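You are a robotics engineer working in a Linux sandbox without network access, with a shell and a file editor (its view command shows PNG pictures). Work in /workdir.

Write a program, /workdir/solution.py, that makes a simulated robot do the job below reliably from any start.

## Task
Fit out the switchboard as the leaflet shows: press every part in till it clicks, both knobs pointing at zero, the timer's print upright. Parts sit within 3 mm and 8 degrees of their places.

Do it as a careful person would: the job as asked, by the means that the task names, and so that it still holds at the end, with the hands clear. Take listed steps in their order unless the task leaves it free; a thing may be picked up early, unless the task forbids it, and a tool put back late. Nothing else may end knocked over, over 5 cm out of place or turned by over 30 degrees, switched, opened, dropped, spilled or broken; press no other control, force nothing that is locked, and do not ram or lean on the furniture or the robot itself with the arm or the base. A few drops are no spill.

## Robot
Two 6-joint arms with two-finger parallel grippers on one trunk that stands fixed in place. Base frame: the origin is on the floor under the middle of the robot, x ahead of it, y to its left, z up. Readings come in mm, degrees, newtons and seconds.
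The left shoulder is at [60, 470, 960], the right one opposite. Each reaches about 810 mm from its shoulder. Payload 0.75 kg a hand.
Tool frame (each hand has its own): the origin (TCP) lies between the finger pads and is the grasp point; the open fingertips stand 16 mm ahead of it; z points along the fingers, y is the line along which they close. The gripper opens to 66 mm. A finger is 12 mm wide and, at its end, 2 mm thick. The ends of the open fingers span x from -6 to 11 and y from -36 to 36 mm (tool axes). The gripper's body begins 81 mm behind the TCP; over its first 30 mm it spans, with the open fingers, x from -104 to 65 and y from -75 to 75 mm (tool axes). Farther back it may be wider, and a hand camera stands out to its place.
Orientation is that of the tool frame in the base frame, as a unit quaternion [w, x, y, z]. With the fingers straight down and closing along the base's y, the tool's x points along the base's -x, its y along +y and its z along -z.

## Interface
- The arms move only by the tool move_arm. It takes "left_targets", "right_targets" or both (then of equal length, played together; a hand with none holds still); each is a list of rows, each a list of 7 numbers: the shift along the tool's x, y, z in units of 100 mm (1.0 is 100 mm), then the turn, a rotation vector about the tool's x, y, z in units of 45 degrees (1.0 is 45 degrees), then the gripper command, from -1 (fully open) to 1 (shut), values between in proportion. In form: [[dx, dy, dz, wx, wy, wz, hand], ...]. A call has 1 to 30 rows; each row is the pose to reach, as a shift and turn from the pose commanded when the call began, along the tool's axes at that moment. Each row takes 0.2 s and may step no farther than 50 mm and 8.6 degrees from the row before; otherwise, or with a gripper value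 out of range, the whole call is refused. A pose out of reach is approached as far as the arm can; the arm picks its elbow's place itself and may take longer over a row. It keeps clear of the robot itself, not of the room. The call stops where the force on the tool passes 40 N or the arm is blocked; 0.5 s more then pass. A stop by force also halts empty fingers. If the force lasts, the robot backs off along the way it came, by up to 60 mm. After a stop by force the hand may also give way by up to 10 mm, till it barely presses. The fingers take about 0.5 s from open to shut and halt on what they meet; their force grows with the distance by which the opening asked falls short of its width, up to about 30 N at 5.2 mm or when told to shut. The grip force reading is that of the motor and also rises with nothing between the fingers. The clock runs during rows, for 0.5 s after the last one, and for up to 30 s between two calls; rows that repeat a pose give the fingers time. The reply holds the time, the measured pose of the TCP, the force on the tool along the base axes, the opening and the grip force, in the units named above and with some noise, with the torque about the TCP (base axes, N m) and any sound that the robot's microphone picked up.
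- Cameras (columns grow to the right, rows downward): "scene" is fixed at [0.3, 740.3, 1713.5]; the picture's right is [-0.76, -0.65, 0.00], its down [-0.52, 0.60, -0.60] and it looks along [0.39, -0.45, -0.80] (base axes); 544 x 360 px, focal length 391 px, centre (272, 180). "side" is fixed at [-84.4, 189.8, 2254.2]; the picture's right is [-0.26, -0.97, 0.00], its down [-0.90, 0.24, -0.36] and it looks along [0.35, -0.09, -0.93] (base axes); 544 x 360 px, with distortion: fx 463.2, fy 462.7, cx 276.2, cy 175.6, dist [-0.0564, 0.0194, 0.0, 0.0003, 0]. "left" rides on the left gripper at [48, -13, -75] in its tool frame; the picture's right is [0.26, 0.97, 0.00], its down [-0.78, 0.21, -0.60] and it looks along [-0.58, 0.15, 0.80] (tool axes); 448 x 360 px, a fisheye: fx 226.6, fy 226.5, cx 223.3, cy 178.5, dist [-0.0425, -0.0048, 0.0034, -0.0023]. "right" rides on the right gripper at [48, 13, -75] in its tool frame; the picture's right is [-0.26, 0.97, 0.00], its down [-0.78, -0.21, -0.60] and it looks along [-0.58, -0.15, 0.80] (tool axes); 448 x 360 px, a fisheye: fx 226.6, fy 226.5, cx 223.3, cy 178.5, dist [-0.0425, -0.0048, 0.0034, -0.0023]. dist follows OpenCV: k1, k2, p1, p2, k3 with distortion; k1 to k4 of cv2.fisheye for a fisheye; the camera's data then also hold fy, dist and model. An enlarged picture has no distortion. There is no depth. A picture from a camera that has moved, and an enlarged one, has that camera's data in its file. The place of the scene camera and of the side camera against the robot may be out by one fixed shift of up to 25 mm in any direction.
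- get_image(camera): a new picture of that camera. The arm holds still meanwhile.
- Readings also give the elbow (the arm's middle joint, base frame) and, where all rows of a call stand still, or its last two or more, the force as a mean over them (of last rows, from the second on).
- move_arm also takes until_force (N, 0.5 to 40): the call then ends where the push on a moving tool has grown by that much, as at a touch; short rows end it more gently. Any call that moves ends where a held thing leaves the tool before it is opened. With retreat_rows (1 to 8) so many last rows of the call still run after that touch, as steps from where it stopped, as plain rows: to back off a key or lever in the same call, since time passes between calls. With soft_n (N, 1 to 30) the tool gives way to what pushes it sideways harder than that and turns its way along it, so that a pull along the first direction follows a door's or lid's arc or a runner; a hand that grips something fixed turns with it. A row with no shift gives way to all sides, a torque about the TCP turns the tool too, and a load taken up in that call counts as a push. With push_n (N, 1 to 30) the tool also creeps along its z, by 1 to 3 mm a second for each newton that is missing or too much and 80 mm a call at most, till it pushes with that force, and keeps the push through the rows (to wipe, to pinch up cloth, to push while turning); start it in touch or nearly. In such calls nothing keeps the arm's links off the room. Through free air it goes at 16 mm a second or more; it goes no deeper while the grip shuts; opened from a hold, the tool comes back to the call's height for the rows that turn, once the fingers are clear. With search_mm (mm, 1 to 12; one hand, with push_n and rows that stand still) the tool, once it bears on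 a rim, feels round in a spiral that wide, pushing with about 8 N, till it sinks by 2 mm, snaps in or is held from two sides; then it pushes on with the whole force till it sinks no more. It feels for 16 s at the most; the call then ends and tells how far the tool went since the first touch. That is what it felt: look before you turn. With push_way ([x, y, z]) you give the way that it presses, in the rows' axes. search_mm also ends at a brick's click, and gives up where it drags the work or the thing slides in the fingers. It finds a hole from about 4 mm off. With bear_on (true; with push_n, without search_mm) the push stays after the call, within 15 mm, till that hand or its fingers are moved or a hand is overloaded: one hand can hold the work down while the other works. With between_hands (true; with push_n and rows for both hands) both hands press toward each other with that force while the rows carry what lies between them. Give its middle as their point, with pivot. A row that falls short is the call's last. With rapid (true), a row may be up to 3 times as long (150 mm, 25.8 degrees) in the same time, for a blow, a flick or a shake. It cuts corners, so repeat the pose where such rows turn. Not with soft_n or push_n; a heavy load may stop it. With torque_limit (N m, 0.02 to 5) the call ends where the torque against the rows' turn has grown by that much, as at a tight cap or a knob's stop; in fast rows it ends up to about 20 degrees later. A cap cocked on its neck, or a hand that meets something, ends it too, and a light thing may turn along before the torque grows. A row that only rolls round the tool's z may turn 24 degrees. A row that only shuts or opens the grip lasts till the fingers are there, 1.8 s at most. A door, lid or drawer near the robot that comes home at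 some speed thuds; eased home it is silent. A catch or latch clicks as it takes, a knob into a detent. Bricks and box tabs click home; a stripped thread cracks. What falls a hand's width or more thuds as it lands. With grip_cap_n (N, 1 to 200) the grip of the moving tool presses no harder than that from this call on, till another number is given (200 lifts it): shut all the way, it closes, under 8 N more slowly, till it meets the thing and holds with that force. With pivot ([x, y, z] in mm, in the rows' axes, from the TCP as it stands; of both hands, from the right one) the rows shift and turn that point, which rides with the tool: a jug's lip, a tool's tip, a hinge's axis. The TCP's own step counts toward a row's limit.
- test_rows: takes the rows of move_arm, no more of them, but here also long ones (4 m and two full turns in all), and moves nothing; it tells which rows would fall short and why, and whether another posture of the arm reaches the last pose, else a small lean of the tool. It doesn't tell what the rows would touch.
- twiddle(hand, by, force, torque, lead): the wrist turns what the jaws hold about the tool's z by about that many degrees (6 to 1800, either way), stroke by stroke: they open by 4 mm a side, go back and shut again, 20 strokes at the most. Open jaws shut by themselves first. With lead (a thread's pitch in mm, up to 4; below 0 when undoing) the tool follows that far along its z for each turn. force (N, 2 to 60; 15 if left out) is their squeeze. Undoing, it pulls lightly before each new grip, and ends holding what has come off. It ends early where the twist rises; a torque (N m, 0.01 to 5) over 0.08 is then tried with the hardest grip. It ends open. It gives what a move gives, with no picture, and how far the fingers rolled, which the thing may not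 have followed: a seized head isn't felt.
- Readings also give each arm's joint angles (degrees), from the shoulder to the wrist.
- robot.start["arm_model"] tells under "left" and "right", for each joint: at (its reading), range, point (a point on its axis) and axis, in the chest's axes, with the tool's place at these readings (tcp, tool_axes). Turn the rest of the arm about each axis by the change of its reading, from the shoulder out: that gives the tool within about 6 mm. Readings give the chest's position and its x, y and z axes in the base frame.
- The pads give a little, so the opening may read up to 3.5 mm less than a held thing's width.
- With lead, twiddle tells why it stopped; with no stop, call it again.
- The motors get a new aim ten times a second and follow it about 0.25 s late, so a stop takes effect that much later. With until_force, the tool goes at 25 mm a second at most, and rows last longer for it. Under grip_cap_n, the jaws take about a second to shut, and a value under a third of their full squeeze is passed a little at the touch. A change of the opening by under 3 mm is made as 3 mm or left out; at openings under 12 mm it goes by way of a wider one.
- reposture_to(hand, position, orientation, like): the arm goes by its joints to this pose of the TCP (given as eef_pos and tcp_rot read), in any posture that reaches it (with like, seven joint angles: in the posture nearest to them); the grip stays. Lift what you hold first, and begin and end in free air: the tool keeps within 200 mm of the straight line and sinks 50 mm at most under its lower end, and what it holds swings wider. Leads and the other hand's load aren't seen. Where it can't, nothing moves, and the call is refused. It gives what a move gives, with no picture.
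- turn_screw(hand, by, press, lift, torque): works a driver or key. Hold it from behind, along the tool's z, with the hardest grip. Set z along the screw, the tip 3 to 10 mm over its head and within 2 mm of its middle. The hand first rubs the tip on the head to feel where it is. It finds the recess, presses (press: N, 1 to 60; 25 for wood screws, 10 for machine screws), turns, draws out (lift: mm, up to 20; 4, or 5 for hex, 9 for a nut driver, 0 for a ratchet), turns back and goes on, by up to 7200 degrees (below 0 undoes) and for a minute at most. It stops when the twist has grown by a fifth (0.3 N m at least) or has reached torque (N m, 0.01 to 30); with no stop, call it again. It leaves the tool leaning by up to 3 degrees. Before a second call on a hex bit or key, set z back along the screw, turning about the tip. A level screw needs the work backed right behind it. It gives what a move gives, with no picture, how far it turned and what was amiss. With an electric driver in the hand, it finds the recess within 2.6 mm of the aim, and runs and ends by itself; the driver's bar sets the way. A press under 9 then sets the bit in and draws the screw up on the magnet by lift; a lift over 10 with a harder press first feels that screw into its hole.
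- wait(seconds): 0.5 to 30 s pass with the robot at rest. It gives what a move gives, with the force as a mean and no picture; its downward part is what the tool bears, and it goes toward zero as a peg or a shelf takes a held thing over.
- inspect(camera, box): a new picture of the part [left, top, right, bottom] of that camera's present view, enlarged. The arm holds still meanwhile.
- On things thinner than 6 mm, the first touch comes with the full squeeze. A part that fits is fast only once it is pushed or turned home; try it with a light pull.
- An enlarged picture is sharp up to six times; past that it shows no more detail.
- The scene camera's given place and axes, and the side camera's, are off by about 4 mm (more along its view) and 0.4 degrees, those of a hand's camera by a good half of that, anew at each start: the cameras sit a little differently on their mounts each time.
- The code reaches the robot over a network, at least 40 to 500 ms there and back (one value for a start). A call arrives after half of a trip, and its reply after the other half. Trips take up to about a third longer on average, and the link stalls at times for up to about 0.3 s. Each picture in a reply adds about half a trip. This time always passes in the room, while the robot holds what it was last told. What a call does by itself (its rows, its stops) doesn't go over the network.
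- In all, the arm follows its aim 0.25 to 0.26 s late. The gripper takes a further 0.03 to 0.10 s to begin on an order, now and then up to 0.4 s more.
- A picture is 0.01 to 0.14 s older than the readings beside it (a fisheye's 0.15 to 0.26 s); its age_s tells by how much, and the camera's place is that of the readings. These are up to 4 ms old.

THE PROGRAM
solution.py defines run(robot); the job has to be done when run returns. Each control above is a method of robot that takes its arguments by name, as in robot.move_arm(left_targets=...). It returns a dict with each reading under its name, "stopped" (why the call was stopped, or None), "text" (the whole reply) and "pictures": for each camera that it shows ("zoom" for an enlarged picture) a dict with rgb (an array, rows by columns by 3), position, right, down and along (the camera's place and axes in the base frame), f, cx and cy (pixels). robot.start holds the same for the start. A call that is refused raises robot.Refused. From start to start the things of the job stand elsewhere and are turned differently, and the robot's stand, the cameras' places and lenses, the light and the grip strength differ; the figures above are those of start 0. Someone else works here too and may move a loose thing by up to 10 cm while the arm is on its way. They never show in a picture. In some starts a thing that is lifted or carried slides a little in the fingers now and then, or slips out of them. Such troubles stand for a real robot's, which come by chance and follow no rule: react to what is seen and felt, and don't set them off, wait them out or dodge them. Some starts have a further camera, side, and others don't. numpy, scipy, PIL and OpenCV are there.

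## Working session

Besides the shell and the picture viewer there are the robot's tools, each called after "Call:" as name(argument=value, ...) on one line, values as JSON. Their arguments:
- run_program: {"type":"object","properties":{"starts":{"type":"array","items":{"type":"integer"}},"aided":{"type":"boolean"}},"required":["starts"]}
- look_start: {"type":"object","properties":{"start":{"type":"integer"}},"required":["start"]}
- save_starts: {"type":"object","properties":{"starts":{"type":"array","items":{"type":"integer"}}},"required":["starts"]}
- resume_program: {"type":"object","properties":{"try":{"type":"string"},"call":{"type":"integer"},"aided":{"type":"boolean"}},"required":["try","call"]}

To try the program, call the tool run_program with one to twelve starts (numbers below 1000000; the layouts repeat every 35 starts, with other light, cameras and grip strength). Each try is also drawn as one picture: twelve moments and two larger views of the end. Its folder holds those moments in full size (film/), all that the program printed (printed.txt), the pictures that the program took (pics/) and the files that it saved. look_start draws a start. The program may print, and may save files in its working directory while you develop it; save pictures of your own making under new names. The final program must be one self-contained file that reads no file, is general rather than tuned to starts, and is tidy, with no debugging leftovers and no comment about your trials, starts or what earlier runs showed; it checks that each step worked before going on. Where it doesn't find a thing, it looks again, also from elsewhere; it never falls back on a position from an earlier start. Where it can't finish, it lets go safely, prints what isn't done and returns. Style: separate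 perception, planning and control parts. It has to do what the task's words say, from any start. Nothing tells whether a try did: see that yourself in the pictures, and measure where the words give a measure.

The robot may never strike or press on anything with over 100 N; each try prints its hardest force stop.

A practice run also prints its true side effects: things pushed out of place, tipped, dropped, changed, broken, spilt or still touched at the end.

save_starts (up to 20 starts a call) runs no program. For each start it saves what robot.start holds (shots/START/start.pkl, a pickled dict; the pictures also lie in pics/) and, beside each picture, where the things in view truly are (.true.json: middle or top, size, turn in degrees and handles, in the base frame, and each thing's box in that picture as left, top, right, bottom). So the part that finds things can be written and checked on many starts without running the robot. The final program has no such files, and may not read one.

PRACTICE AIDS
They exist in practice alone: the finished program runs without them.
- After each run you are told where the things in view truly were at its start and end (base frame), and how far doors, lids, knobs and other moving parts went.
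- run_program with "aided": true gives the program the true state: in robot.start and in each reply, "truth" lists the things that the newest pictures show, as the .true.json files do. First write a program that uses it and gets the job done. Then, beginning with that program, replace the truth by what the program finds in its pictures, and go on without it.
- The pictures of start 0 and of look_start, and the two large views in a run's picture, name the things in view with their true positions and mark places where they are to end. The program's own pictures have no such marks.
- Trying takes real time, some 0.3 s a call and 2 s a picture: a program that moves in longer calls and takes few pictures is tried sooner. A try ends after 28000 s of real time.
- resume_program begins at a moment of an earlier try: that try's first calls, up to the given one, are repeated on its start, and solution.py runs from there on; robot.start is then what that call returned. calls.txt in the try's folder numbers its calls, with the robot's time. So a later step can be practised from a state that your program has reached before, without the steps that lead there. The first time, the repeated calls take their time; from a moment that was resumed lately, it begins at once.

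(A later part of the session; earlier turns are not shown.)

```bash
cd /workdir && cat src/h_arm.py src/i_skills.py
```

```text
# ======================================================================================
# Control of one arm.
# ======================================================================================

class Trouble(Exception):
    """A step didn't work."""


class Arm:
    """One arm.  Joint angles are as read; poses are true ones, by way of the calibration.

    The joints are soft and stick, so the arm keeps book of its aim, the angles last commanded,
    and allows for how far each joint lags behind that.  A stop or an overload changes the aim
    by an unknown amount: the arm is then astray until it has been reset in free air.
    """

    STIFFNESS = np.array([2.0, 4.0, 8.0, 1.3, 1.7, 0.8])    # N m a degree

    def __init__(self, robot, side):
        self.robot, self.side = robot, side
        self.linkage = Linkage(robot.start["arm_model"][side], np.array([0, 0, robot.start["chest position"][2]]))
        self.calibration = None
        self.note(robot.start)
        self.lens = View(robot.start["pictures"][side])
        self.given_mount = inverse(self.read_pose) @ self.lens.pose
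        self.outward = np.sign(self.linkage.shoulder[1])
        self.rest = self.linkage.solve(shift(300, 600 * self.outward, 1020) @ turn("z", 30 * self.outward) @ DOWN)
        self.aim, self.astray, self.grip = self.q.copy(), True, -1.0
        self.load = self.hold = None        # the part in the hand, and its pose in the tool's frame
        self.clicked = False

    def note(self, reply):
        w, x, y, z = reply[self.side + "_tcp_rot"]
        self.read_pose = pose(reply[self.side + "_eef_pos"], Rotation.from_quat([x, y, z, w]).as_matrix())
        read = np.array(reply[self.side + "_joint angles"])[self.linkage.turning]
        self.q = self.linkage.sharpen(read, self.read_pose)
        self.opening = reply[self.side + "_opening"]
        self.force = np.array(reply[self.side + "_contact_force"])

    def tool_at(self, q):
        return self.linkage.forward(q + self.calibration.offsets(self.side))

    @property
    def tool(self):
        return self.tool_at(self.q)

    def joints_for(self, tool):
        return self.linkage.solve(tool) - self.calibration.offsets(self.side)

    def miss(self, tool, point=(0, 0, 0)):
        """How far a point of the tool is from where it would be in some pose."""
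        return apply(self.tool, point) - apply(tool, point)

    @staticmethod
    def lag(q, way):
        """Where the joints come to rest against their aim, after moving that way."""
        sag = np.array([0, 0.72 + 0.02 * q[1], 0.3, 0, 0.03, 0])
        friction = np.array([0.16, 0.82 + 0.008 * q[1], 0.3, 0.2, 0.15, 0.12])
        return sag - friction * way

    def lag_down(self, tool, way=1):
        """The lag as the tool comes straight down to a pose, or (way -1) goes straight up from it."""
        q = self.joints_for(tool)
        return self.lag(q, way * np.where(q > self.joints_for(shift(0, 0, 5) @ tool), 1, -1))

    def give(self, tool, point, force):
        """How far the joints give way when a point of the tool exerts a force."""
        J = self.linkage.jacobian(self.linkage.solve(tool), apply(tool, point))
        return np.degrees(force @ J[:3]) / 1000 / self.STIFFNESS

    # ---- Commands

    def command(self, control, aim, **arguments):
        """Use one of the robot's controls to reach an aim, and take in its reply."""
        try:
            reply = control(**arguments)
        except self.robot.Refused as refusal:
            raise Trouble(f"refused: {refusal}") from None
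        self.note(reply)
        heard = str(reply.get("heard"))
        if reply.get("heard"): print("      heard", heard)  #DBG
        self.clicked = "pop" not in heard and (self.clicked or "snap" in heard or "click" in heard)
        cut_short = reply["stopped"] or "out of reach" in reply["text"]
        self.aim = self.q - self.lag(self.q, 0) if cut_short else np.array(aim)
        self.astray |= bool(cut_short) or np.linalg.norm(self.force) > 36
        if cut_short or "leant on" in reply["text"]:
            print("      ", [l for l in reply["text"].split("\n") if "reach" in l or "leant" in l])  #DBG
            raise Trouble(reply["stopped"] or "the arm was hindered")

    def reset(self, q):
        """Go to some joint angles through free air; the aim is then known for sure."""
        tool = self.linkage.forward(q)
        x, y, z, w = Rotation.from_matrix(tool[:3, :3]).as_quat()
        self.command(self.robot.reposture_to, q, hand=self.side, position=tool[:3, 3].tolist(),
                     orientation=[w, x, y, z], like=np.insert(q, 2, 0).tolist())
        self.astray = False

    def send(self, aims):
        """Play one row for each aim."""
        for i in range(0, len(aims), 30):
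            back = inverse(self.linkage.forward(self.aim))
            rows = [[*(pose_step(back @ self.linkage.forward(q)) / np.repeat([100, 45], 3)).tolist(), self.grip]
                    for q in aims[i:i + 30]]
            self.command(self.robot.move_arm, aims[i:i + 30][-1], **{self.side + "_targets": rows})

    def play(self, aims, pace=45.0):
        """Go through some aims, with as many rows between them as it takes to keep each within the pace."""
        if not np.isfinite(aims).all():
            raise Trouble("out of reach")
        rows, last = [], self.aim
        for aim in aims:
            n = 1
            while True:
                part = np.linspace(last, aim, n + 1)
                poses = self.linkage.forward(part)
                steps = np.array([gap(a, b) for a, b in zip(poses, poses[1:])])
                excess = max(steps[:, 0].max() / pace, steps[:, 1].max() / min(8.2, pace / 3))
                if excess <= 1:
                    break
                n = max(n + 1, int(n * excess))
            rows += list(part[1:])
            last = aim
        self.send(rows)

    def set_opening(self, opening):
        """Set the opening for the next move."""
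        self.grip = float(np.clip(1 - 2 * opening / FULL_OPENING, -1, 1))

    def move_fingers(self, opening):
        self.set_opening(opening)
        self.send([self.aim] * 2)

    def look(self, point=None, radius=None):
        """A sight from the hand's camera: all that it shows, or enlarged round a point."""
        mount = self.calibration.mount(self.side)
        if point is None:
            picture = self.robot.get_image(camera=self.side)["pictures"][self.side]
        else:
            seen = apply(inverse(self.tool @ mount), [point])
            size = np.array(self.lens.rgb.shape[1::-1])
            half = np.clip(self.lens.focal[0] * radius / np.linalg.norm(seen), 38, 150)
            middle = np.clip(self.lens.pixels(seen)[0], half, size - half)
            box = [int(edge) for edge in (*(middle - half), *(middle + half))]
            picture = self.robot.inspect(camera=self.side, box=box)["pictures"]["zoom"]
        view = View(picture)
        self.q = self.linkage.sharpen(self.q, view.pose @ inverse(self.given_mount))
        return view, self.tool @ mount, finger_cover(mount, self.opening)

    # ---- Fine moves

    def lower(self, tool, height, lag=None):
        """Come straight down to a height over a pose, in short stages.  Tells whether nothing held the tool up."""
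        lag = self.lag_down(tool) if lag is None else lag
        start = self.miss(tool)[2]
        stages = np.linspace(start, height, int(abs(start - height) / 14) + 2)
        for above, below in zip(stages, stages[1:]):
            heights = np.interp((0.4, 0.75, 1, 1), (0, 1), (above, below))
            self.play([self.joints_for(shift(0, 0, z) @ tool) - lag for z in heights], 20)
            if self.miss(tool)[2] > below + (5 if self.force[2] > 10 else 11):
                return False
        return True

    def steady_lag(self, tool):
        """The lag for going on down from close by, which keeps the corrections that have been made to the aim."""
        lag = self.q - self.aim
        lag[1] = min(lag[1], self.lag_down(tool)[1] + 0.2)
        return lag

    def lower_on(self, tool, height):
        return self.lower(tool, height, self.steady_lag(tool))

    def servo(self, tool, within, tries=4):
        """Correct the aim till the tool is within some millimetres of a pose that is close by."""
        q = self.joints_for(tool)
        for _ in range(tries):
            if gap(self.tool, tool)[0] < within:
                break
            miss = q - self.q
            way = np.sign(miss) * (abs(miss) > 0.08)
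            fresh = q - self.lag(q, 0.8 * way)
            aim = self.aim + 0.9 * miss * abs(way)
            aim = np.where((fresh - aim) * way > 0, fresh, aim)
            self.play([np.clip(aim, fresh - 1.2, fresh + 1.2)] * 2)

    def approach(self, tool, height, within):
        """Come straight down to just that height over a pose."""
        if not self.lower(tool, height + 3):
            raise Trouble("something is in the way")
        self.servo(shift(0, 0, height) @ tool, within)

    def lift(self, height):
        """Go straight up, as far as the arm reaches."""
        tool = self.tool
        aims = self.joints_for(np.array([shift(0, 0, share * height) @ tool for share in (0.1, 0.3, 0.6, 1, 1)]))
        self.play(aims[np.isfinite(posture_cost(self.linkage, aims, slack=-4))] - self.lag_down(tool, -1), 20)
        if self.astray:
            self.reset(self.q - self.lag(self.q, 0))

    def ease(self):
        """Stop pressing on whatever the tool touches."""
        self.play([self.q - self.lag(self.q, 0)] * 2)

    def bear(self, tool, point, force):
        """Press down with a point of the tool, on the vertical through a pose."""
        tool = shift(0, 0, self.miss(tool, point)[2] - 1.5) @ tool
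        q = self.joints_for(tool)
        lag = self.lag(q, 0)
        lag[1] = self.lag_down(tool)[1]
        self.play([q - lag + self.give(tool, point, np.array([0, 0, -force]))] * 3)

    def rub(self, tool, point, start, width):
        """Set the tool down in a pose and rub a point of it to and fro there; yields its height after each stroke.

        The strokes are the waist's, which sticks least, and creep away from the shoulder, from start to width,
        so that the shoulder bears down all the while.
        """
        outward = self.linkage.frames(self.linkage.solve(tool))[0][:3, 0]
        axes = np.array([outward, np.cross((0, 0, 1), outward), (0, 0, 1)])
        self.servo(pose((start, 0, 3) @ axes) @ tool, 1.0)
        print("    over", axes @ self.miss(tool, point))  #DBG
        self.lower_on(pose(start * outward) @ tool, -4.5)
        spot = axes @ self.miss(tool, point)
        print("    down", spot, self.force)  #DBG
        yield spot[2]
        side, drags, bias = 1 if spot[1] < 0 else -1, {1: 1.5, -1: 1.5}, 0.0
        for ahead in np.arange(start, width + 1, 0.65):
            goal = pose((ahead + bias, side * width, spot[2]) @ axes) @ tool
            q = self.joints_for(goal)
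            way = np.sign(q - self.joints_for(pose((-1, -5 * side, 0) @ axes) @ goal))
            aim = q - self.lag(q, way) + self.give(goal, point, (0, side * drags[side], -4) @ axes)
            if not np.isfinite(aim).all():
                return
            self.play([*np.linspace(self.aim, aim, 5)[1:], aim])
            spot = axes @ self.miss(tool, point)
            print("    rub %.1f %.1f %.1f" % (ahead, bias, drags[side]), spot, axes @ self.force)  #DBG
            yield spot[2]
            drags[side] = np.clip(drags[side] + 0.4 * (width - side * spot[1]), 0, 4)
            bias, side = np.clip(bias + 0.4 * (ahead - spot[0]), -4, 4), -side


# ======================================================================================
# Control: the skills that the job is made of.
# ======================================================================================

class Fitter:
    """Both arms at the bench: one works while the other rests."""

    # Where a hand looks over the table from: x, y outward, z, and its lean forward
    LOOKOUTS = ((400, 60, 1050, 25), (350, 60, 1030, -5), (370, 300, 1050, 0), (480, 300, 1050, 18))
    RUBS = ((-1.2, 2), (-3, 3), (-4, 4), (-2, 3))    # where each search for a seat's mouth starts, and its half width
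    HELD_PUSHES = (5, 10, 15, 19, 23)               # newtons; under more, a part would slide in the fingers
    TOP_PUSHES = (8, 16, 22, 26, 30, 33, 38, 44, 50)

    def __init__(self, robot):
        self.arms = {side: Arm(robot, side) for side in SIDES}
        self.calibration = Calibration({side: arm.linkage for side, arm in self.arms.items()},
                                       {side: arm.given_mount for side, arm in self.arms.items()},
                                       shift(480, 0, TABLE_HEIGHT + BOARD_SIZE[2]))
        for arm in self.arms.values():
            arm.calibration = self.calibration
        self.bench = Bench(self.calibration)
        self.planner = Planner(self.arms, self.bench)
        self.busy = self.goal = None        # the arm at work, and the pose that it is making for

    def terrain(self, *without):
        return Terrain(self.bench.solids(without))

    def rest(self):
        if self.busy:
            self.busy.set_opening(FULL_OPENING)
            self.travel(self.busy, self.busy.rest)
            self.busy = None

    def travel(self, arm, q):
        """Bring an arm to some joint angles, clear of everything on the table."""
        if arm is not self.busy:
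            self.rest()
            self.busy = arm
        load = apply(arm.hold, arm.load.kind.shape.corners) if arm.load else ()
        opening = max(arm.opening, (1 - arm.grip) / 2 * FULL_OPENING)
        way = self.planner.route(arm.side, arm.q, q, self.terrain(arm.load), opening, load)
        if way is None:
            raise Trouble("no free way")
        arm.play([point - arm.lag(point, 0) for point in way + [q]])
        if arm.astray or abs(arm.q - q).max() > 2:
            print("      travel miss", arm.q - q)  #DBG
            arm.reset(q - arm.lag(q, 0))

    def hover(self, arm, tool):
        self.goal = (arm.side, tool)
        self.travel(arm, arm.joints_for(shift(0, 0, HOVER) @ tool))

    # ---- Looking

    def calibrate(self, arm):
        """Find the board with an arm's camera, and the arm's errors from how it sees the board in many postures."""
        for x, y in ((370, 110), (350, 250), (400, -30)):
            self.rest()
            self.busy = arm
            q = arm.joints_for(shift(x, arm.outward * y, 1040) @ turn("y", -5) @ DOWN)
            arm.play([q, q])
            sight = arm.look()
            T, support, spread = search_board(*sight, lean=4)
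            print(arm.side, "board %.2f" % support, T[:3, 3])  #DBG
            if support > 0.33:
                break
        else:
            raise Trouble("the board isn't in sight")
        self.calibration.add(arm.side, arm.q, inverse(sight[1]) @ T, spread)
        supports = []  #DBG
        for q in self.planner.calibration_poses(arm, self.terrain(), 7):
            self.travel(arm, q)
            sight = arm.look()
            T, support, spread = fit_shape([sight], BOARD, self.bench.board, (8, 8, 8, 2, 2, 2), (14, 9, 5, 3, 2))
            supports.append(support)  #DBG
            if support > 0.45:
                self.calibration.add(arm.side, arm.q, inverse(sight[1]) @ T, spread)
        print("   ", np.array(supports), self.calibration.offsets(arm.side))  #DBG

    def overlook(self, arm, aside=0.0):
        """Sights of the table from an arm's lookouts."""
        sights = []
        for x, y, z, lean in self.LOOKOUTS:
            tool = shift(x, arm.outward * (y + aside) + self.bench.board[1, 3] / 2, z) @ turn("y", -lean) @ DOWN
            q, cost = self.planner.free_poses(arm, tool[None], self.terrain(), 3)
            if np.isfinite(cost[0]):
                arm.set_opening(FULL_OPENING)
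                self.travel(arm, q[0])
                sights.append(arm.look())
        return sights

    def study(self, kind, point):
        """The part of that kind near a point, from close looks, or None if there is none."""
        part, facing, eyes, doubt = None, None, [], 1.0
        for _ in range(4):
            viewpoint = self.planner.viewpoint(point, self.terrain(), eyes, facing)
            if viewpoint is None:
                break
            arm, q = viewpoint
            arm.set_opening(FULL_OPENING)
            self.travel(arm, q)
            sight = arm.look(point, kind.radius + 35)
            eyes.append(sight[1][:3, 3])
            T, quality = Closeup(sight, self.bench, kind, point).locate()
            dbg_save("study %s %.2f" % (kind.name, quality), sight, (kind.shape, T))  #DBG
            print("  study", kind.name, arm.side, point, "%.2f" % quality, dbg_error(kind, T), marks_show(sight, kind, T))  #DBG
            if quality > 0.55:
                part = Part(kind, grounded(kind, T), doubtful=not marks_show(sight, kind, T))
                point, facing, doubt = part.middle, T[:3, 2], 0.0
                if not part.doubtful:
                    break
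            else:
                facing, doubt = None, doubt + (1.0 if quality < 0.35 else 0.4)
                if doubt >= 2:
                    return None
        return part

    def see_loose(self, arm, part):
        """The pose of a part on the table, as a hand over it sees it."""
        closeup = Closeup(arm.look(part.middle, part.kind.radius + 25), self.bench, part.kind, part.middle)
        guesses = [part.at] + closeup.guesses(settled_attitudes(part.kind, part.at))
        T, quality = max(map(closeup.fit, guesses), key=lambda fit: fit[1])
        dbg_save("pick %.2f" % quality, closeup.sight, (part.kind.shape, T))  #DBG
        print("    see %.2f" % quality, (T - part.at)[:3, 3], "%.1f" % gap(T, part.at)[1], dbg_error(part.kind, T))  #DBG
        if quality < 0.45:
            raise Trouble("the part isn't where it was")
        return T

    def see_load(self, arm):
        """Measure how the part lies in the fingers; gives the sight."""
        kind, guess = arm.load.kind, arm.tool @ arm.hold
        sight = arm.look(apply(guess, kind.middle - (0, 0, 6)), kind.radius + 18)
        T, support = fit_held(sight, kind, guess, arm.hold[1, :3])
        dbg_save("held %.2f" % support, sight, (kind.shape, T))  #DBG
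        print("    held %.1f %.2f" % (arm.opening, support), pose_step(inverse(guess) @ T))  #DBG
        if support < 0.4:
            raise Trouble("the part isn't held as it should be")
        arm.hold = inverse(arm.tool) @ T
        return sight

    def see_board(self, sights, guess, kind, at):
        """The board's pose as it shows in some sights, in which a part hides some of it."""
        T, support, _ = fit_shape([covered_by(sight, kind.shape, at) for sight in sights], BOARD, guess,
                                  (3, 3, 3, 1, 1, 1), (8, 5, 3, 2))
        print("    board %.2f" % support, pose_step(inverse(guess) @ T))  #DBG
        return T if support > 0.35 else guess

    def see_seated(self, arm, kind, place):
        """A place on the board as a hand over it sees it, and how far the part there is from it (None if unseen)."""
        board = self.bench.board
        sights = [arm.look(), arm.look(apply(board @ place, kind.middle), kind.radius + 20)]
        goal = self.see_board(sights, board, kind, board @ place) @ place
        T, support = fit_seated(sights[1], kind, goal)
        dbg_save("seat %.2f" % support, sights[1], (kind.shape, T), (BOARD, goal @ inverse(place)))  #DBG
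        error = pose_step(inverse(goal) @ T)
        print("    seat %.2f" % support, error)  #DBG
        return goal, error if support > 0.4 and np.linalg.norm(error[:2]) < 4 else None

    # ---- Handling

    def pick(self, move):
        """Take a part.  Where it isn't quite as it was thought to be, only that is noted, and False given."""
        arm, part, grasp = self.arms[move.side], move.part, move.grasp
        arm.set_opening(grasp.wide)
        self.hover(arm, part.at @ grasp.tool)
        if part.seat is None:
            T = self.see_loose(arm, part)
            distance, angle = gap(part.at, grounded(part.kind, T))
            part.at = grounded(part.kind, T)
            if distance > 12 or angle > 7:
                return False
        else:
            goal, error = self.see_seated(arm, part.kind, part.place)
            if error is None:
                part.seat = None
                raise Trouble("the part isn't on its seat")
            T = goal @ step_pose(error)
        take = T @ grasp.tool
        arm.approach(take, 18, 1.5)
        if arm.lower_on(take, 1):
            arm.servo(take, 1.5, 3)
        print("    at pick", arm.miss(take), arm.force)  #DBG
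        if gap(arm.tool, take)[0] > 5:
            raise Trouble("the hand doesn't get to the part")
        arm.move_fingers(0)
        if arm.opening < 4 or abs(arm.opening + 1 - grasp.width) > 3 and not move.rough:
            print("    width", arm.opening, grasp.width)  #DBG
            arm.move_fingers(grasp.wide)
            raise Trouble("the fingers didn't shut on the part")
        arm.load, arm.hold, part.seat = part, inverse(arm.tool) @ T, None
        arm.hold[1, 3] = inverse(grasp.tool)[1, 3]
        arm.lift(HOVER)
        if arm.opening < 4:
            raise Trouble("the part has slipped out")
        if not move.rough:
            self.see_load(arm)
        return True

    def check_room(self, arm, move):
        """Make sure that the hand has room where the part is to go, as it holds the part now."""
        distance, angle = gap(inverse(arm.hold), move.grasp.tool)
        if distance > 3.5 or angle > 5:
            print("    off plan %.1f %.1f" % (distance, angle))  #DBG
            if np.isinf(self.planner.put_costs(arm, [shift(0, 0, 1.5) @ move.put], self.terrain(arm.load))[0]):
                raise Trouble("the part lies wrongly in the fingers")

    def carry(self, arm, move):
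        """Bring the part in the hand over the place where it is to go."""
        if move.rough:
            self.hover(arm, move.put @ inverse(arm.hold))
            return
        self.check_room(arm, move)
        for _ in range(3):
            self.hover(arm, move.put @ inverse(arm.hold))
            self.see_load(arm)
            self.check_room(arm, move)
            if gap(arm.tool, shift(0, 0, HOVER) @ move.put @ inverse(arm.hold))[0] < 15:
                break

    def let_go(self, arm):
        arm.ease()
        arm.load.at = arm.tool @ arm.hold
        arm.move_fingers(arm.opening + 1 + 2 * RELEASE_ROOM)
        arm.load = None
        arm.lift(HOVER)

    def put_down(self, arm, place, anyhow=False):
        """Set the part in the hand down on the table, from over that place; with anyhow, wherever it comes to bear."""
        part, tool = arm.load, place @ inverse(arm.hold)
        if arm.lower(tool, 11):
            arm.servo(shift(0, 0, 8) @ tool, 2)
            lag = arm.steady_lag(tool)
            for depth in range(2, 26, 2):
                arm.lower(tool, -depth, lag)
                print("    put", arm.miss(tool), arm.force)  #DBG
                if arm.miss(tool)[2] > 2.5 - depth:
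                    break
        if arm.miss(tool)[2] > 6 and not anyhow:
            raise Trouble("something is in the way")
        self.let_go(arm)
        part.at = grounded(part.kind, part.at)

    def feel_in(self, arm, mouth, start, width):
        """Set the part in the hand on the mouth of its seat, and rub it about there.  Tells whether it sank in."""
        tool, tip = mouth @ inverse(arm.hold), apply(arm.hold, (0, 0, arm.load.kind.bottom))
        if any(height < -2.2 for height in arm.rub(tool, tip, start, width)):
            return True
        if arm.miss(tool, tip)[2] < -0.8:
            arm.bear(pose(arm.miss(tool, tip)) @ tool, tip, 10)
            print("    trial push", arm.miss(tool, tip))  #DBG
        return arm.miss(tool, tip)[2] < -2.6

    def push(self, arm, tool, point, forces):
        """Press down, on the vertical through a pose, harder and harder till something clicks."""
        with contextlib.suppress(Trouble):
            for force in forces:
                if not arm.clicked:
                    arm.bear(tool, point, force)
                    print("    push %d" % force, arm.miss(tool, point), arm.force)  #DBG

    def plug_in(self, arm, move):
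        """Plug the part in the hand into its seat, from over that, and let go of it."""
        part, kind, board = arm.load, arm.load.kind, self.bench.board
        place = inverse(board) @ move.put
        for start, width in self.RUBS:
            if not arm.lower(board @ place @ inverse(arm.hold), kind.plug + 7):
                raise Trouble("something is in the way")
            sights = [self.see_load(arm), arm.look()]
            self.check_room(arm, move)
            board = self.see_board(sights, board, kind, arm.tool @ arm.hold)
            arm.clicked = False
            if self.feel_in(arm, shift(0, 0, kind.plug) @ board @ place, start, width):
                self.push(arm, board @ place @ inverse(arm.hold), arm.hold[:3, 3], self.HELD_PUSHES)
                if arm.clicked or self.stands_in(arm, kind, place):
                    part.seat, part.place = move.seat, place
                    self.let_go(arm)
                    return
            arm.lift(22)
        raise Trouble("the part doesn't go in")

    def stands_in(self, arm, kind, place):
        """Whether the part in the hand is far enough in its seat to stand by itself."""
        arm.ease()
        error = self.see_seated(arm, kind, place)[1]
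        return error is not None and error[2] < kind.plug - 2

    def press_on(self, part):
        """Press on top of a part that is plugged in."""
        goal = self.bench.board @ part.place
        press = self.planner.presses(apply(goal, (0, 0, part.kind.top)), self.terrain(part))
        if press is None:
            raise Trouble("no way to press on the part")
        arm, tool = press
        print("  press", arm.side, tool[:3, 2])  #DBG
        arm.set_opening(FULL_OPENING)
        self.hover(arm, tool)
        seen, error = self.see_seated(arm, part.kind, part.place)
        tool = shift(0, 0, part.kind.plug / 2 if error is None else error[2]) @ seen @ inverse(goal) @ tool
        arm.move_fingers(0)
        arm.approach(tool, 5, 1.2)
        arm.clicked = False
        arm.lower_on(tool, -2)
        self.push(arm, tool, (2.5, 0, 16), self.TOP_PUSHES)
        arm.lift(HOVER)

    def press_home(self, part):
        """See to it that a part that has just been plugged in is home.  Tells whether it is, and turned rightly."""
        clicked = self.busy.clicked
        error = self.see_seated(self.busy, part.kind, part.place)[1]
        if not clicked or error is not None and error[2] > 3:
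            self.press_on(part)
            clicked |= self.busy.clicked
            error = self.see_seated(self.busy, part.kind, part.place)[1]
        return clicked if error is None else (clicked or error[2] < 1.5) and abs(error[5]) < 6

    def free_hand(self):
        """Lift the working hand clear, and set down whatever it still holds."""
        arm = self.busy
        if arm.load and arm.load.seat is not None:
            self.let_go(arm)
        arm.lift(30)
        if arm.load and arm.opening < 1.5:
            arm.load.at, arm.load = grounded(arm.load.kind, arm.tool @ arm.hold), None
        if arm.load:
            place = self.planner.way_out(arm, self.terrain(arm.load))
            if place is None:
                raise Trouble("no place to put the part")
            self.hover(arm, place @ inverse(arm.hold))
            self.put_down(arm, place, anyhow=True)
```

```bash
cd /workdir && cat src/j_job.py rec.py
```

```text
# ======================================================================================
# The job.
# ======================================================================================

class Job:
    """Finds the parts, and fits them in the leaflet's order."""

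    def __init__(self, robot):
        self.fitter = Fitter(robot)
        self.bench, self.planner = self.fitter.bench, self.fitter.planner
        self.unfound = []       # the kinds that were still missing after the last search

    def open_seats(self):
        return [(kind, seat) for kind, seat in SEATS if not any(part.home and part.seat is seat for part in self.bench.parts)]

    def loose(self):
        return [part for part in self.bench.parts if part.seat is None]

    def missing(self):
        """The kinds of which not all parts have been found."""
        return [kind for kind in KINDS if sum(part.kind is kind for part in self.bench.parts)
                < sum(wanted is kind for wanted, _ in SEATS)]

    # ---- Keeping track of the parts

    def adopt(self, kind, point):
        """Take note of the part of that kind near a point, if there is one that isn't known yet."""
        part = self.fitter.study(kind, point)
        if part and all(np.linalg.norm(part.middle - other.middle) > 18 for other in self.bench.parts):
            self.bench.parts.append(part)

    def recheck(self, part):
        self.bench.parts.remove(part)
        self.adopt(part.kind, apply(grounded(part.kind, part.at), part.kind.middle))

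    def search(self):
        """Look over the table for the leaflet and the parts that are missing; if need be, again from elsewhere."""
        fitter, bench = self.fitter, self.bench
        for aside in (0, 70, -60):
            arms = sorted(fitter.arms.values(), key=lambda arm: arm is not fitter.busy)
            sights = [sight for arm in arms for sight in fitter.overlook(arm, aside)]
            if bench.leaflet is None:
                leaflet, support = find_leaflet(sights, bench)
                print("leaflet %.2f" % support, leaflet[:3, 3], "board", bench.board[:3, 3])  #DBG
                bench.leaflet = leaflet if support > 0.4 else None
            spots = [spot for sight in sights for spot in spot_parts(whole_table(sight, bench), self.missing())]
            tried = []
            for _, kind, point in sorted(spots, key=lambda spot: -spot[0]):
                taken = [part.middle for part in bench.parts] + [at for other, at in tried if other is kind]
                if kind in self.missing() and all(np.linalg.norm((point - at)[:2]) > 25 for at in taken):
                    tried.append((kind, point))
                    self.adopt(kind, point)
            self.unfound = self.missing()
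            if not self.unfound:
                return

    # ---- Choosing moves

    def seat_for(self, part):
        return next(seat for kind, seat in self.open_seats() if kind is part.kind)

    def make_room(self, part):
        """A move that takes away a neighbour which keeps the hand from a part, or None."""
        near = [other for other in self.loose() if other is not part and np.linalg.norm(other.middle - part.middle) < 120]
        return self.next_move([other for other in near if np.isfinite(
            self.planner.take_costs(part, self.fitter.terrain(part, other))).any()], gently=True)

    def next_move(self, parts, seat=None, gently=False):
        """The best move toward a seat for any of some parts, or None; with no seat, a move to a free place."""
        def proper(part):
            return self.planner.plan(part, self.seat_for(part) if seat is None else seat, self.fitter.terrain(part),
                                     aside=seat is None or part.doubtful)

        def pinched(part, least_room=2):
            return self.planner.plan_pinch(part, self.seat_for(part), self.fitter.terrain(part), least_room)

        for way in (proper, pinched) + (() if gently else (self.make_room, functools.partial(pinched, least_room=-3))):
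            moves = list(filter(None, map(way, parts)))
            if moves:
                return min(moves, key=lambda move: move.cost)
        return None

    # ---- Doing them

    def perform(self, move):
        fitter, part, arm = self.fitter, move.part, self.fitter.arms[move.side]
        print("==", part.kind.name, move.side, "stops", move.stops, "rough" * move.rough, "doubtful" * part.doubtful, "cost %.1f" % move.cost, "width %.0f" % move.grasp.width, "z", move.grasp.tool[:3, 2], "t=%d" % _CLOCK[0])  #DBG
        if not fitter.pick(move):
            return
        fitter.carry(arm, move)
        if move.stops:
            fitter.put_down(arm, move.put)
            if move.rough or part.doubtful:
                self.recheck(part)
        else:
            fitter.plug_in(arm, move)
            part.home = fitter.press_home(part)

    def recover(self):
        """After a trouble: shun the pose that led to it, free the hand, and look again at the loose parts nearby."""
        fitter, arm = self.fitter, self.fitter.busy
        if arm is None:
            return
        if fitter.goal:
            self.planner.shunned.append(fitter.goal)
        held, where = arm.load, arm.tool[:3, 3]
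        fitter.free_hand()
        fitter.goal = None
        for part in self.loose():
            if part is held or np.linalg.norm((part.middle - where)[:2]) < 130:
                self.recheck(part)

    def attempt(self, step, *arguments):
        """Take a step, and recover if it goes wrong.  Gives False where the step tells that it has nothing to do."""
        try:
            return step(*arguments)
        except Trouble as trouble:
            print("  TROUBLE", trouble, "c%d" % _CALLS[0])  #DBG
        for _ in range(3):
            try:  #DBG
                self.recover(); break  #DBG
            except Trouble as trouble:  #DBG
                print("  TROUBLE in recovery", trouble, "c%d" % _CALLS[0]); continue  #DBG
            with contextlib.suppress(Trouble):
                self.recover()
                break
        return True

    def get_bearings(self):
        """Calibrate an arm that isn't calibrated yet, or else look for the parts."""
        fitter = self.fitter
        fitter.rest()
        for arm in fitter.arms.values():
            if arm.astray:
                arm.reset(arm.rest)
        for arm in fitter.arms.values():
            fitter.calibrate(arm)
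        self.search()
        return False

    def clear_ahead(self):
        """Bring a part into the open that would be out of reach behind the fitted ones."""
        fitted = [solid for kind, seat in SEATS for solid in Part(kind, self.bench.board @ seat).solids()]
        terrain = Terrain(self.bench.fixtures() + fitted)
        if self.missing() != self.unfound:
            self.search()
        move = self.next_move([part for part in self.loose() if np.isinf(self.planner.take_costs(part, terrain)).all()])
        if move:
            self.perform(move)
        return move is not None

    def advance(self, kind, seat):
        """Make one move toward having a seat filled."""
        plugged = [part for part in self.bench.parts if part.seat is seat]
        if plugged and plugged[0].home:
            return False
        if self.missing() != self.unfound or kind in self.unfound:
            self.search()
        move = self.next_move(plugged or [part for part in self.loose() if part.kind is kind], seat)
        if move:
            self.perform(move)
        return move is not None

    def persist(self, tries, step, *arguments):
        """Repeat a step till it has nothing more to do, or the tries are used up.  Tells which."""
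        return not all(self.attempt(step, *arguments) for _ in range(tries))

    def do(self):
        if self.persist(2, self.get_bearings):
            self.persist(10, self.clear_ahead)
            for _ in range(2):
                for kind, seat in self.open_seats():
                    self.persist(12, self.advance, kind, seat)
        self.persist(3, self.fitter.rest)


def run(robot):
    job = Job(robot)
    job.do()
    for kind, _ in job.open_seats():
        print(f"Not done: a {kind.name} isn't fitted")


import pickle as _pk, time as _time, builtins as _bi, traceback as _tb
np.set_printoptions(precision=1, suppress=True, linewidth=200)
_CLOCK=[0]; _TRUTH=[[]]; _D=[]; _N=[0]; _CALLS=[0]
class _Rec:
    def __init__(s,r): s._r=r; s.start=r.start; s.Refused=r.Refused; s.log=[]; _TRUTH[0]=r.start.get('truth',[])
    def __getattr__(s,n):
        def f(**k):
            _CALLS[0]+=1
            try: r=getattr(s._r,n)(**k)
            except s.Refused as e:
                s.log.append((n,'refused',k,str(e),0)); print('REFUSED',n,e); raise
            _CLOCK[0]=r.get('time_s',_CLOCK[0])
            if r.get('pictures'): _TRUTH[0]=r.get('truth',[])
            s.log.append((n,'',k,{a:b for a,b in r.items() if a!='pictures'},0)); return r
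        return f
def dbg_error(kind,T):
    ts=[t for t in _TRUTH[0] if kind.name in t['name'].replace('lamp ','')]
    if not ts: return ''
    m=apply(T,kind.middle); t=min(ts,key=lambda t:np.linalg.norm(m-t['centre']))
    return 'err %s tilt %d/%d'%(m-t['centre'],np.degrees(np.arccos(np.clip(T[2,2],-1,1))),t['tilt'])
def dbg_save(name,sight,*things):
    view,cam,cov=sight
    im=np.ascontiguousarray((255*(view.rgb/255)**.7).astype(np.uint8))
    for sh,T in things:
        m=EdgeMatch(view,sh,inverse(cam)@T,3,cov)
        if m.count:
            near=(m.strength*np.exp(-.5*m.offset**2)).max(1)
            for uv,n in zip(m.uv,near): cv2.circle(im,tuple(np.round(uv*16).astype(int)),14,(0,255,0) if n>.4 else (255,0,0),-1,cv2.LINE_AA,4)
    _N[0]+=1; cv2.putText(im,'%d %s'%(_N[0],name),(4,16),0,.55,(255,255,0),1,cv2.LINE_AA)
    cv2.imwrite('d%03d.jpg'%_N[0],im[...,::-1])
    a=_JOB[0].fitter.busy; b=_JOB[0].bench
    _D.append(dict(n=_N[0],name=name,pic=view._pic,cam=cam,mount=a.calibration.mount(a.side),opening=a.opening,T=[T for _,T in things],B=b.board,L=b.leaflet,truth=_TRUTH[0],call=_CALLS[0],tool=a.tool,hold=a.hold))
    _bi.print('[%d c%d]'%(_N[0],_CALLS[0]),end='',file=_OUT)
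_vi=View.__init__
def _vinit(s,p): _vi(s,p); s._pic=p
View.__init__=_vinit
_JOB=[None]; _ji=Job.__init__
def _jinit(s,r): _JOB[0]=s; _ji(s,r)
Job.__init__=_jinit
_run=run
_OUT=open('out.txt','w')
def print(*a,**k): _bi.print(*a,file=_OUT,flush=True)
def run(robot):
    R=_Rec(robot); t0=_time.time()
    try: _run(R)
    except Exception: print(_tb.format_exc()); _bi.print('CRASH',_tb.format_exc()[-300:])
    finally:
        print('calls',_CALLS[0],'robot time',_CLOCK[0],'real %.0f'%(_time.time()-t0),'cpu %.0f'%_time.process_time())
        _pk.dump((R.start,R.log),open('log.pkl','wb')); _pk.dump(_D,open('D.pkl','wb'))
```

Call:
run_program(starts=[1,7,8,13,14,15], aided=true)

```text
start 1: the program ran to its end; ended at 3849 s after 2132 calls; force stops 5, the hardest at 42 N; side effects: none; picture: runs/023_start1/film.png
truly, at the start (base frame, mm): porcelain fuse middle [316.0, -2.0, 752.0], turned 71.0 degrees; porcelain fuse middle [284.0, 175.0, 752.0], turned -19.0 degrees; small fuse middle [342.0, 374.0, 750.0], turned -162.0 degrees; relay middle [381.0, -220.0, 751.0], turned 66.0 degrees; relay middle [302.0, -125.0, 751.0], turned 42.0 degrees; timer middle [423.0, -309.0, 762.0], turned -132.0 degrees; red lamp lens middle [386.0, 256.0, 750.0], turned 33.0 degrees; yellow lamp lens middle [461.0, 460.0, 750.0], turned -179.0 degrees; green lamp lens middle [633.0, 160.0, 750.0], turned 70.0 degrees; heat knob middle [640.0, -113.0, 750.0], turned -35.0 degrees; heat knob middle [665.0, -215.0, 750.0], turned 169.0 degrees
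truly, at the end (base frame, mm): porcelain fuse middle [510.0, 120.0, 803.0], turned 90.0 degrees; porcelain fuse middle [510.0, 178.0, 804.0], turned 90.0 degrees; small fuse middle [510.0, 61.0, 802.0], turned 90.0 degrees; relay middle [510.0, 5.0, 809.0], turned -90.0 degrees; relay middle [510.0, -45.0, 808.0], turned -90.0 degrees; timer middle [410.0, -80.0, 811.0], turned -90.0 degrees; red lamp lens middle [405.0, 180.0, 795.0], turned -28.0 degrees; yellow lamp lens middle [405.0, 132.0, 795.0], turned -119.0 degrees; green lamp lens middle [405.0, 84.0, 795.0], turned 33.0 degrees; heat knob middle [405.0, 33.0, 793.0], turned -90.0 degrees; heat knob middle [405.0, -23.0, 793.0], turned -90.0 degrees
truly, parts that move: light switch rocker turns from -7 (shut) to 7 (open) degrees: 7 at the start, 7 to 7 on the way, 7 at the end

start 7: the program ran to its end; ended at 1222 s after 766 calls; force stops 0; side effects: none; picture: runs/023_start7/film.png
truly, at the start (base frame, mm): porcelain fuse middle [292.0, -71.0, 752.0], turned -150.0 degrees; porcelain fuse middle [371.0, 133.0, 752.0], turned -176.0 degrees; small fuse middle [303.0, 67.0, 750.0], turned 155.0 degrees; relay middle [619.0, -494.0, 751.0], turned -4.0 degrees; relay middle [614.0, -270.0, 751.0], turned 168.0 degrees; timer middle [321.0, -469.0, 762.0], turned 70.0 degrees; red lamp lens middle [610.0, 129.0, 750.0], turned 51.0 degrees; yellow lamp lens middle [598.0, 12.0, 750.0], turned -91.0 degrees; green lamp lens middle [448.0, 185.0, 750.0], turned -170.0 degrees; heat knob middle [399.0, -385.0, 750.0], turned 165.0 degrees; heat knob middle [400.0, -515.0, 750.0], turned 63.0 degrees
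truly, at the end (base frame, mm): porcelain fuse middle [510.0, -80.0, 802.0], turned -90.0 degrees; porcelain fuse middle [510.0, -20.0, 802.0], turned 90.0 degrees; small fuse middle [510.0, -140.0, 802.0], turned -90.0 degrees; relay middle [510.0, -195.0, 808.0], turned -90.0 degrees; relay middle [510.0, -244.0, 808.0], turned -90.0 degrees; timer middle [410.0, -280.0, 811.0], turned -91.0 degrees; red lamp lens middle [405.0, -20.0, 795.0], turned 35.0 degrees; yellow lamp lens middle [405.0, -68.0, 795.0], turned -92.0 degrees; green lamp lens middle [405.0, -116.0, 795.0], turned 85.0 degrees; heat knob middle [405.0, -223.0, 793.0], turned -92.0 degrees; heat knob middle [405.0, -167.0, 793.0], turned -89.0 degrees

start 8: the program ran to its end; ended at 977 s after 613 calls; force stops 0; side effects: none; picture: runs/023_start8/film.png
truly, at the start (base frame, mm): porcelain fuse middle [584.0, 191.0, 752.0], turned 30.0 degrees; porcelain fuse middle [361.0, 265.0, 752.0], turned 116.0 degrees; small fuse middle [445.0, 217.0, 750.0], turned -137.0 degrees; relay middle [300.0, -2.0, 751.0], turned 67.0 degrees; relay middle [584.0, -334.0, 751.0], turned 64.0 degrees; timer middle [367.0, -404.0, 762.0], turned -45.0 degrees; red lamp lens middle [660.0, 262.0, 750.0], turned -117.0 degrees; yellow lamp lens middle [599.0, -80.0, 750.0], turned 22.0 degrees; green lamp lens middle [488.0, 332.0, 750.0], turned -147.0 degrees; heat knob middle [524.0, -321.0, 750.0], turned 179.0 degrees; heat knob middle [443.0, -367.0, 750.0], turned -161.0 degrees
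truly, at the end (base frame, mm): porcelain fuse middle [510.0, 20.0, 802.0], turned 90.0 degrees; porcelain fuse middle [510.0, 80.0, 802.0], turned 90.0 degrees; small fuse middle [510.0, -39.0, 802.0], turned 90.0 degrees; relay middle [510.0, -145.0, 808.0], turned -90.0 degrees; relay middle [510.0, -94.0, 809.0], turned -90.0 degrees; timer middle [410.0, -180.0, 811.0], turned -90.0 degrees; red lamp lens middle [405.0, 80.0, 795.0], turned -89.0 degrees; yellow lamp lens middle [405.0, 32.0, 795.0], turned 76.0 degrees; green lamp lens middle [405.0, -16.0, 795.0], turned 62.0 degrees; heat knob middle [405.0, -67.0, 793.0], turned -92.0 degrees; heat knob middle [405.0, -123.0, 793.0], turned -89.0 degrees
truly, parts that move: light switch rocker turns from -7 (shut) to 7 (open) degrees: 7 at the start, 7 to 7 on the way, 7 at the end

start 13: the program ran to its end; ended at 1281 s after 844 calls; force stops 2, the hardest at 43 N; side effects: board lens red on the floor; picture: runs/023_start13/film.png
truly, at the start (base frame, mm): porcelain fuse middle [560.0, 199.0, 752.0], turned 149.0 degrees; porcelain fuse middle [429.0, 117.0, 752.0], turned -158.0 degrees; small fuse middle [282.0, -108.0, 750.0], turned 180.0 degrees; relay middle [480.0, -491.0, 751.0], turned 149.0 degrees; relay middle [313.0, -426.0, 751.0], turned -7.0 degrees; timer middle [388.0, -393.0, 762.0], turned 23.0 degrees; red lamp lens middle [608.0, -84.0, 750.0], turned 84.0 degrees; yellow lamp lens middle [335.0, 172.0, 750.0], turned 146.0 degrees; green lamp lens middle [522.0, 108.0, 750.0], turned -81.0 degrees; heat knob middle [600.0, -252.0, 750.0], turned 153.0 degrees; heat knob middle [614.0, -352.0, 750.0], turned -46.0 degrees; switchboard leaflet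 middle [754.0, -194.0, 873.0], turned -90.0 degrees
truly, at the end (base frame, mm):

start 14: the program ran to its end; ended at 1349 s after 899 calls; force stops 0; side effects: none; picture: runs/023_start14/film.png
truly, at the start (base frame, mm): porcelain fuse middle [411.0, -93.0, 752.0], turned 26.0 degrees; porcelain fuse middle [400.0, 97.0, 752.0], turned 169.0 degrees; small fuse middle [655.0, 150.0, 750.0], turned 30.0 degrees; relay middle [438.0, -330.0, 751.0], turned 51.0 degrees; relay middle [530.0, -303.0, 753.0], turned -139.0 degrees; timer middle [492.0, -446.0, 762.0], turned -170.0 degrees; red lamp lens middle [468.0, 164.0, 750.0], turned 48.0 degrees; yellow lamp lens middle [444.0, 247.0, 750.0], turned 161.0 degrees; green lamp lens middle [412.0, 16.0, 750.0], turned 33.0 degrees; heat knob middle [659.0, -424.0, 750.0], turned 91.0 degrees; heat knob middle [632.0, -349.0, 750.0], turned -1.0 degrees
truly, at the end (base frame, mm): porcelain fuse middle [610.0, -30.0, 803.0], turned -90.0 degrees; porcelain fuse middle [610.0, 31.0, 802.0], turned -90.0 degrees; small fuse middle [610.0, -90.0, 803.0], turned 90.0 degrees; relay middle [610.0, -145.0, 808.0], turned -90.0 degrees; relay middle [610.0, -194.0, 808.0], turned -90.0 degrees; timer middle [510.0, -230.0, 811.0], turned -90.0 degrees; red lamp lens middle [505.0, 30.0, 795.0], turned 138.0 degrees; yellow lamp lens middle [505.0, -18.0, 795.0], turned -131.0 degrees; green lamp lens middle [505.0, -66.0, 795.0], turned 23.0 degrees; heat knob middle [505.0, -173.0, 793.0], turned -91.0 degrees; heat knob middle [505.0, -117.0, 793.0], turned -89.0 degrees

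start 15: the program ran to its end; ended at 1333 s after 795 calls; force stops 1, the hardest at 41 N; side effects: none; picture: runs/023_start15/film.png
truly, at the start (base frame, mm): porcelain fuse middle [553.0, 146.0, 752.0], turned 102.0 degrees; porcelain fuse middle [645.0, 52.0, 752.0], turned -2.0 degrees; small fuse middle [440.0, 77.0, 750.0], turned -177.0 degrees; relay middle [351.0, -241.0, 751.0], turned -84.0 degrees; relay middle [506.0, -435.0, 751.0], turned 63.0 degrees; timer middle [420.0, -541.0, 762.0], turned 18.0 degrees; red lamp lens middle [594.0, 241.0, 750.0], turned -146.0 degrees; yellow lamp lens middle [330.0, -78.0, 750.0], turned -106.0 degrees; green lamp lens middle [343.0, 91.0, 750.0], turned -145.0 degrees; heat knob middle [607.0, -403.0, 750.0], turned -143.0 degrees; heat knob middle [676.0, -403.0, 750.0], turned -60.0 degrees
truly, at the end (base frame, mm): porcelain fuse middle [560.0, -20.0, 802.0], turned 90.0 degrees; porcelain fuse middle [560.0, -81.0, 803.0], turned -90.0 degrees; small fuse middle [560.0, -140.0, 802.0], turned 90.0 degrees; relay middle [560.0, -245.0, 808.0], turned -90.0 degrees; relay middle [560.0, -195.0, 808.0], turned -90.0 degrees; timer middle [460.0, -280.0, 811.0], turned -91.0 degrees; red lamp lens middle [453.0, -17.0, 799.0], turned 154.0 degrees; yellow lamp lens middle [455.0, -68.0, 795.0], turned -1.0 degrees; green lamp lens middle [455.0, -116.0, 795.0], turned 140.0 degrees; heat knob middle [455.0, -167.0, 793.0], turned -89.0 degrees; heat knob middle [455.0, -223.0, 793.0], turned -89.0 degrees
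```

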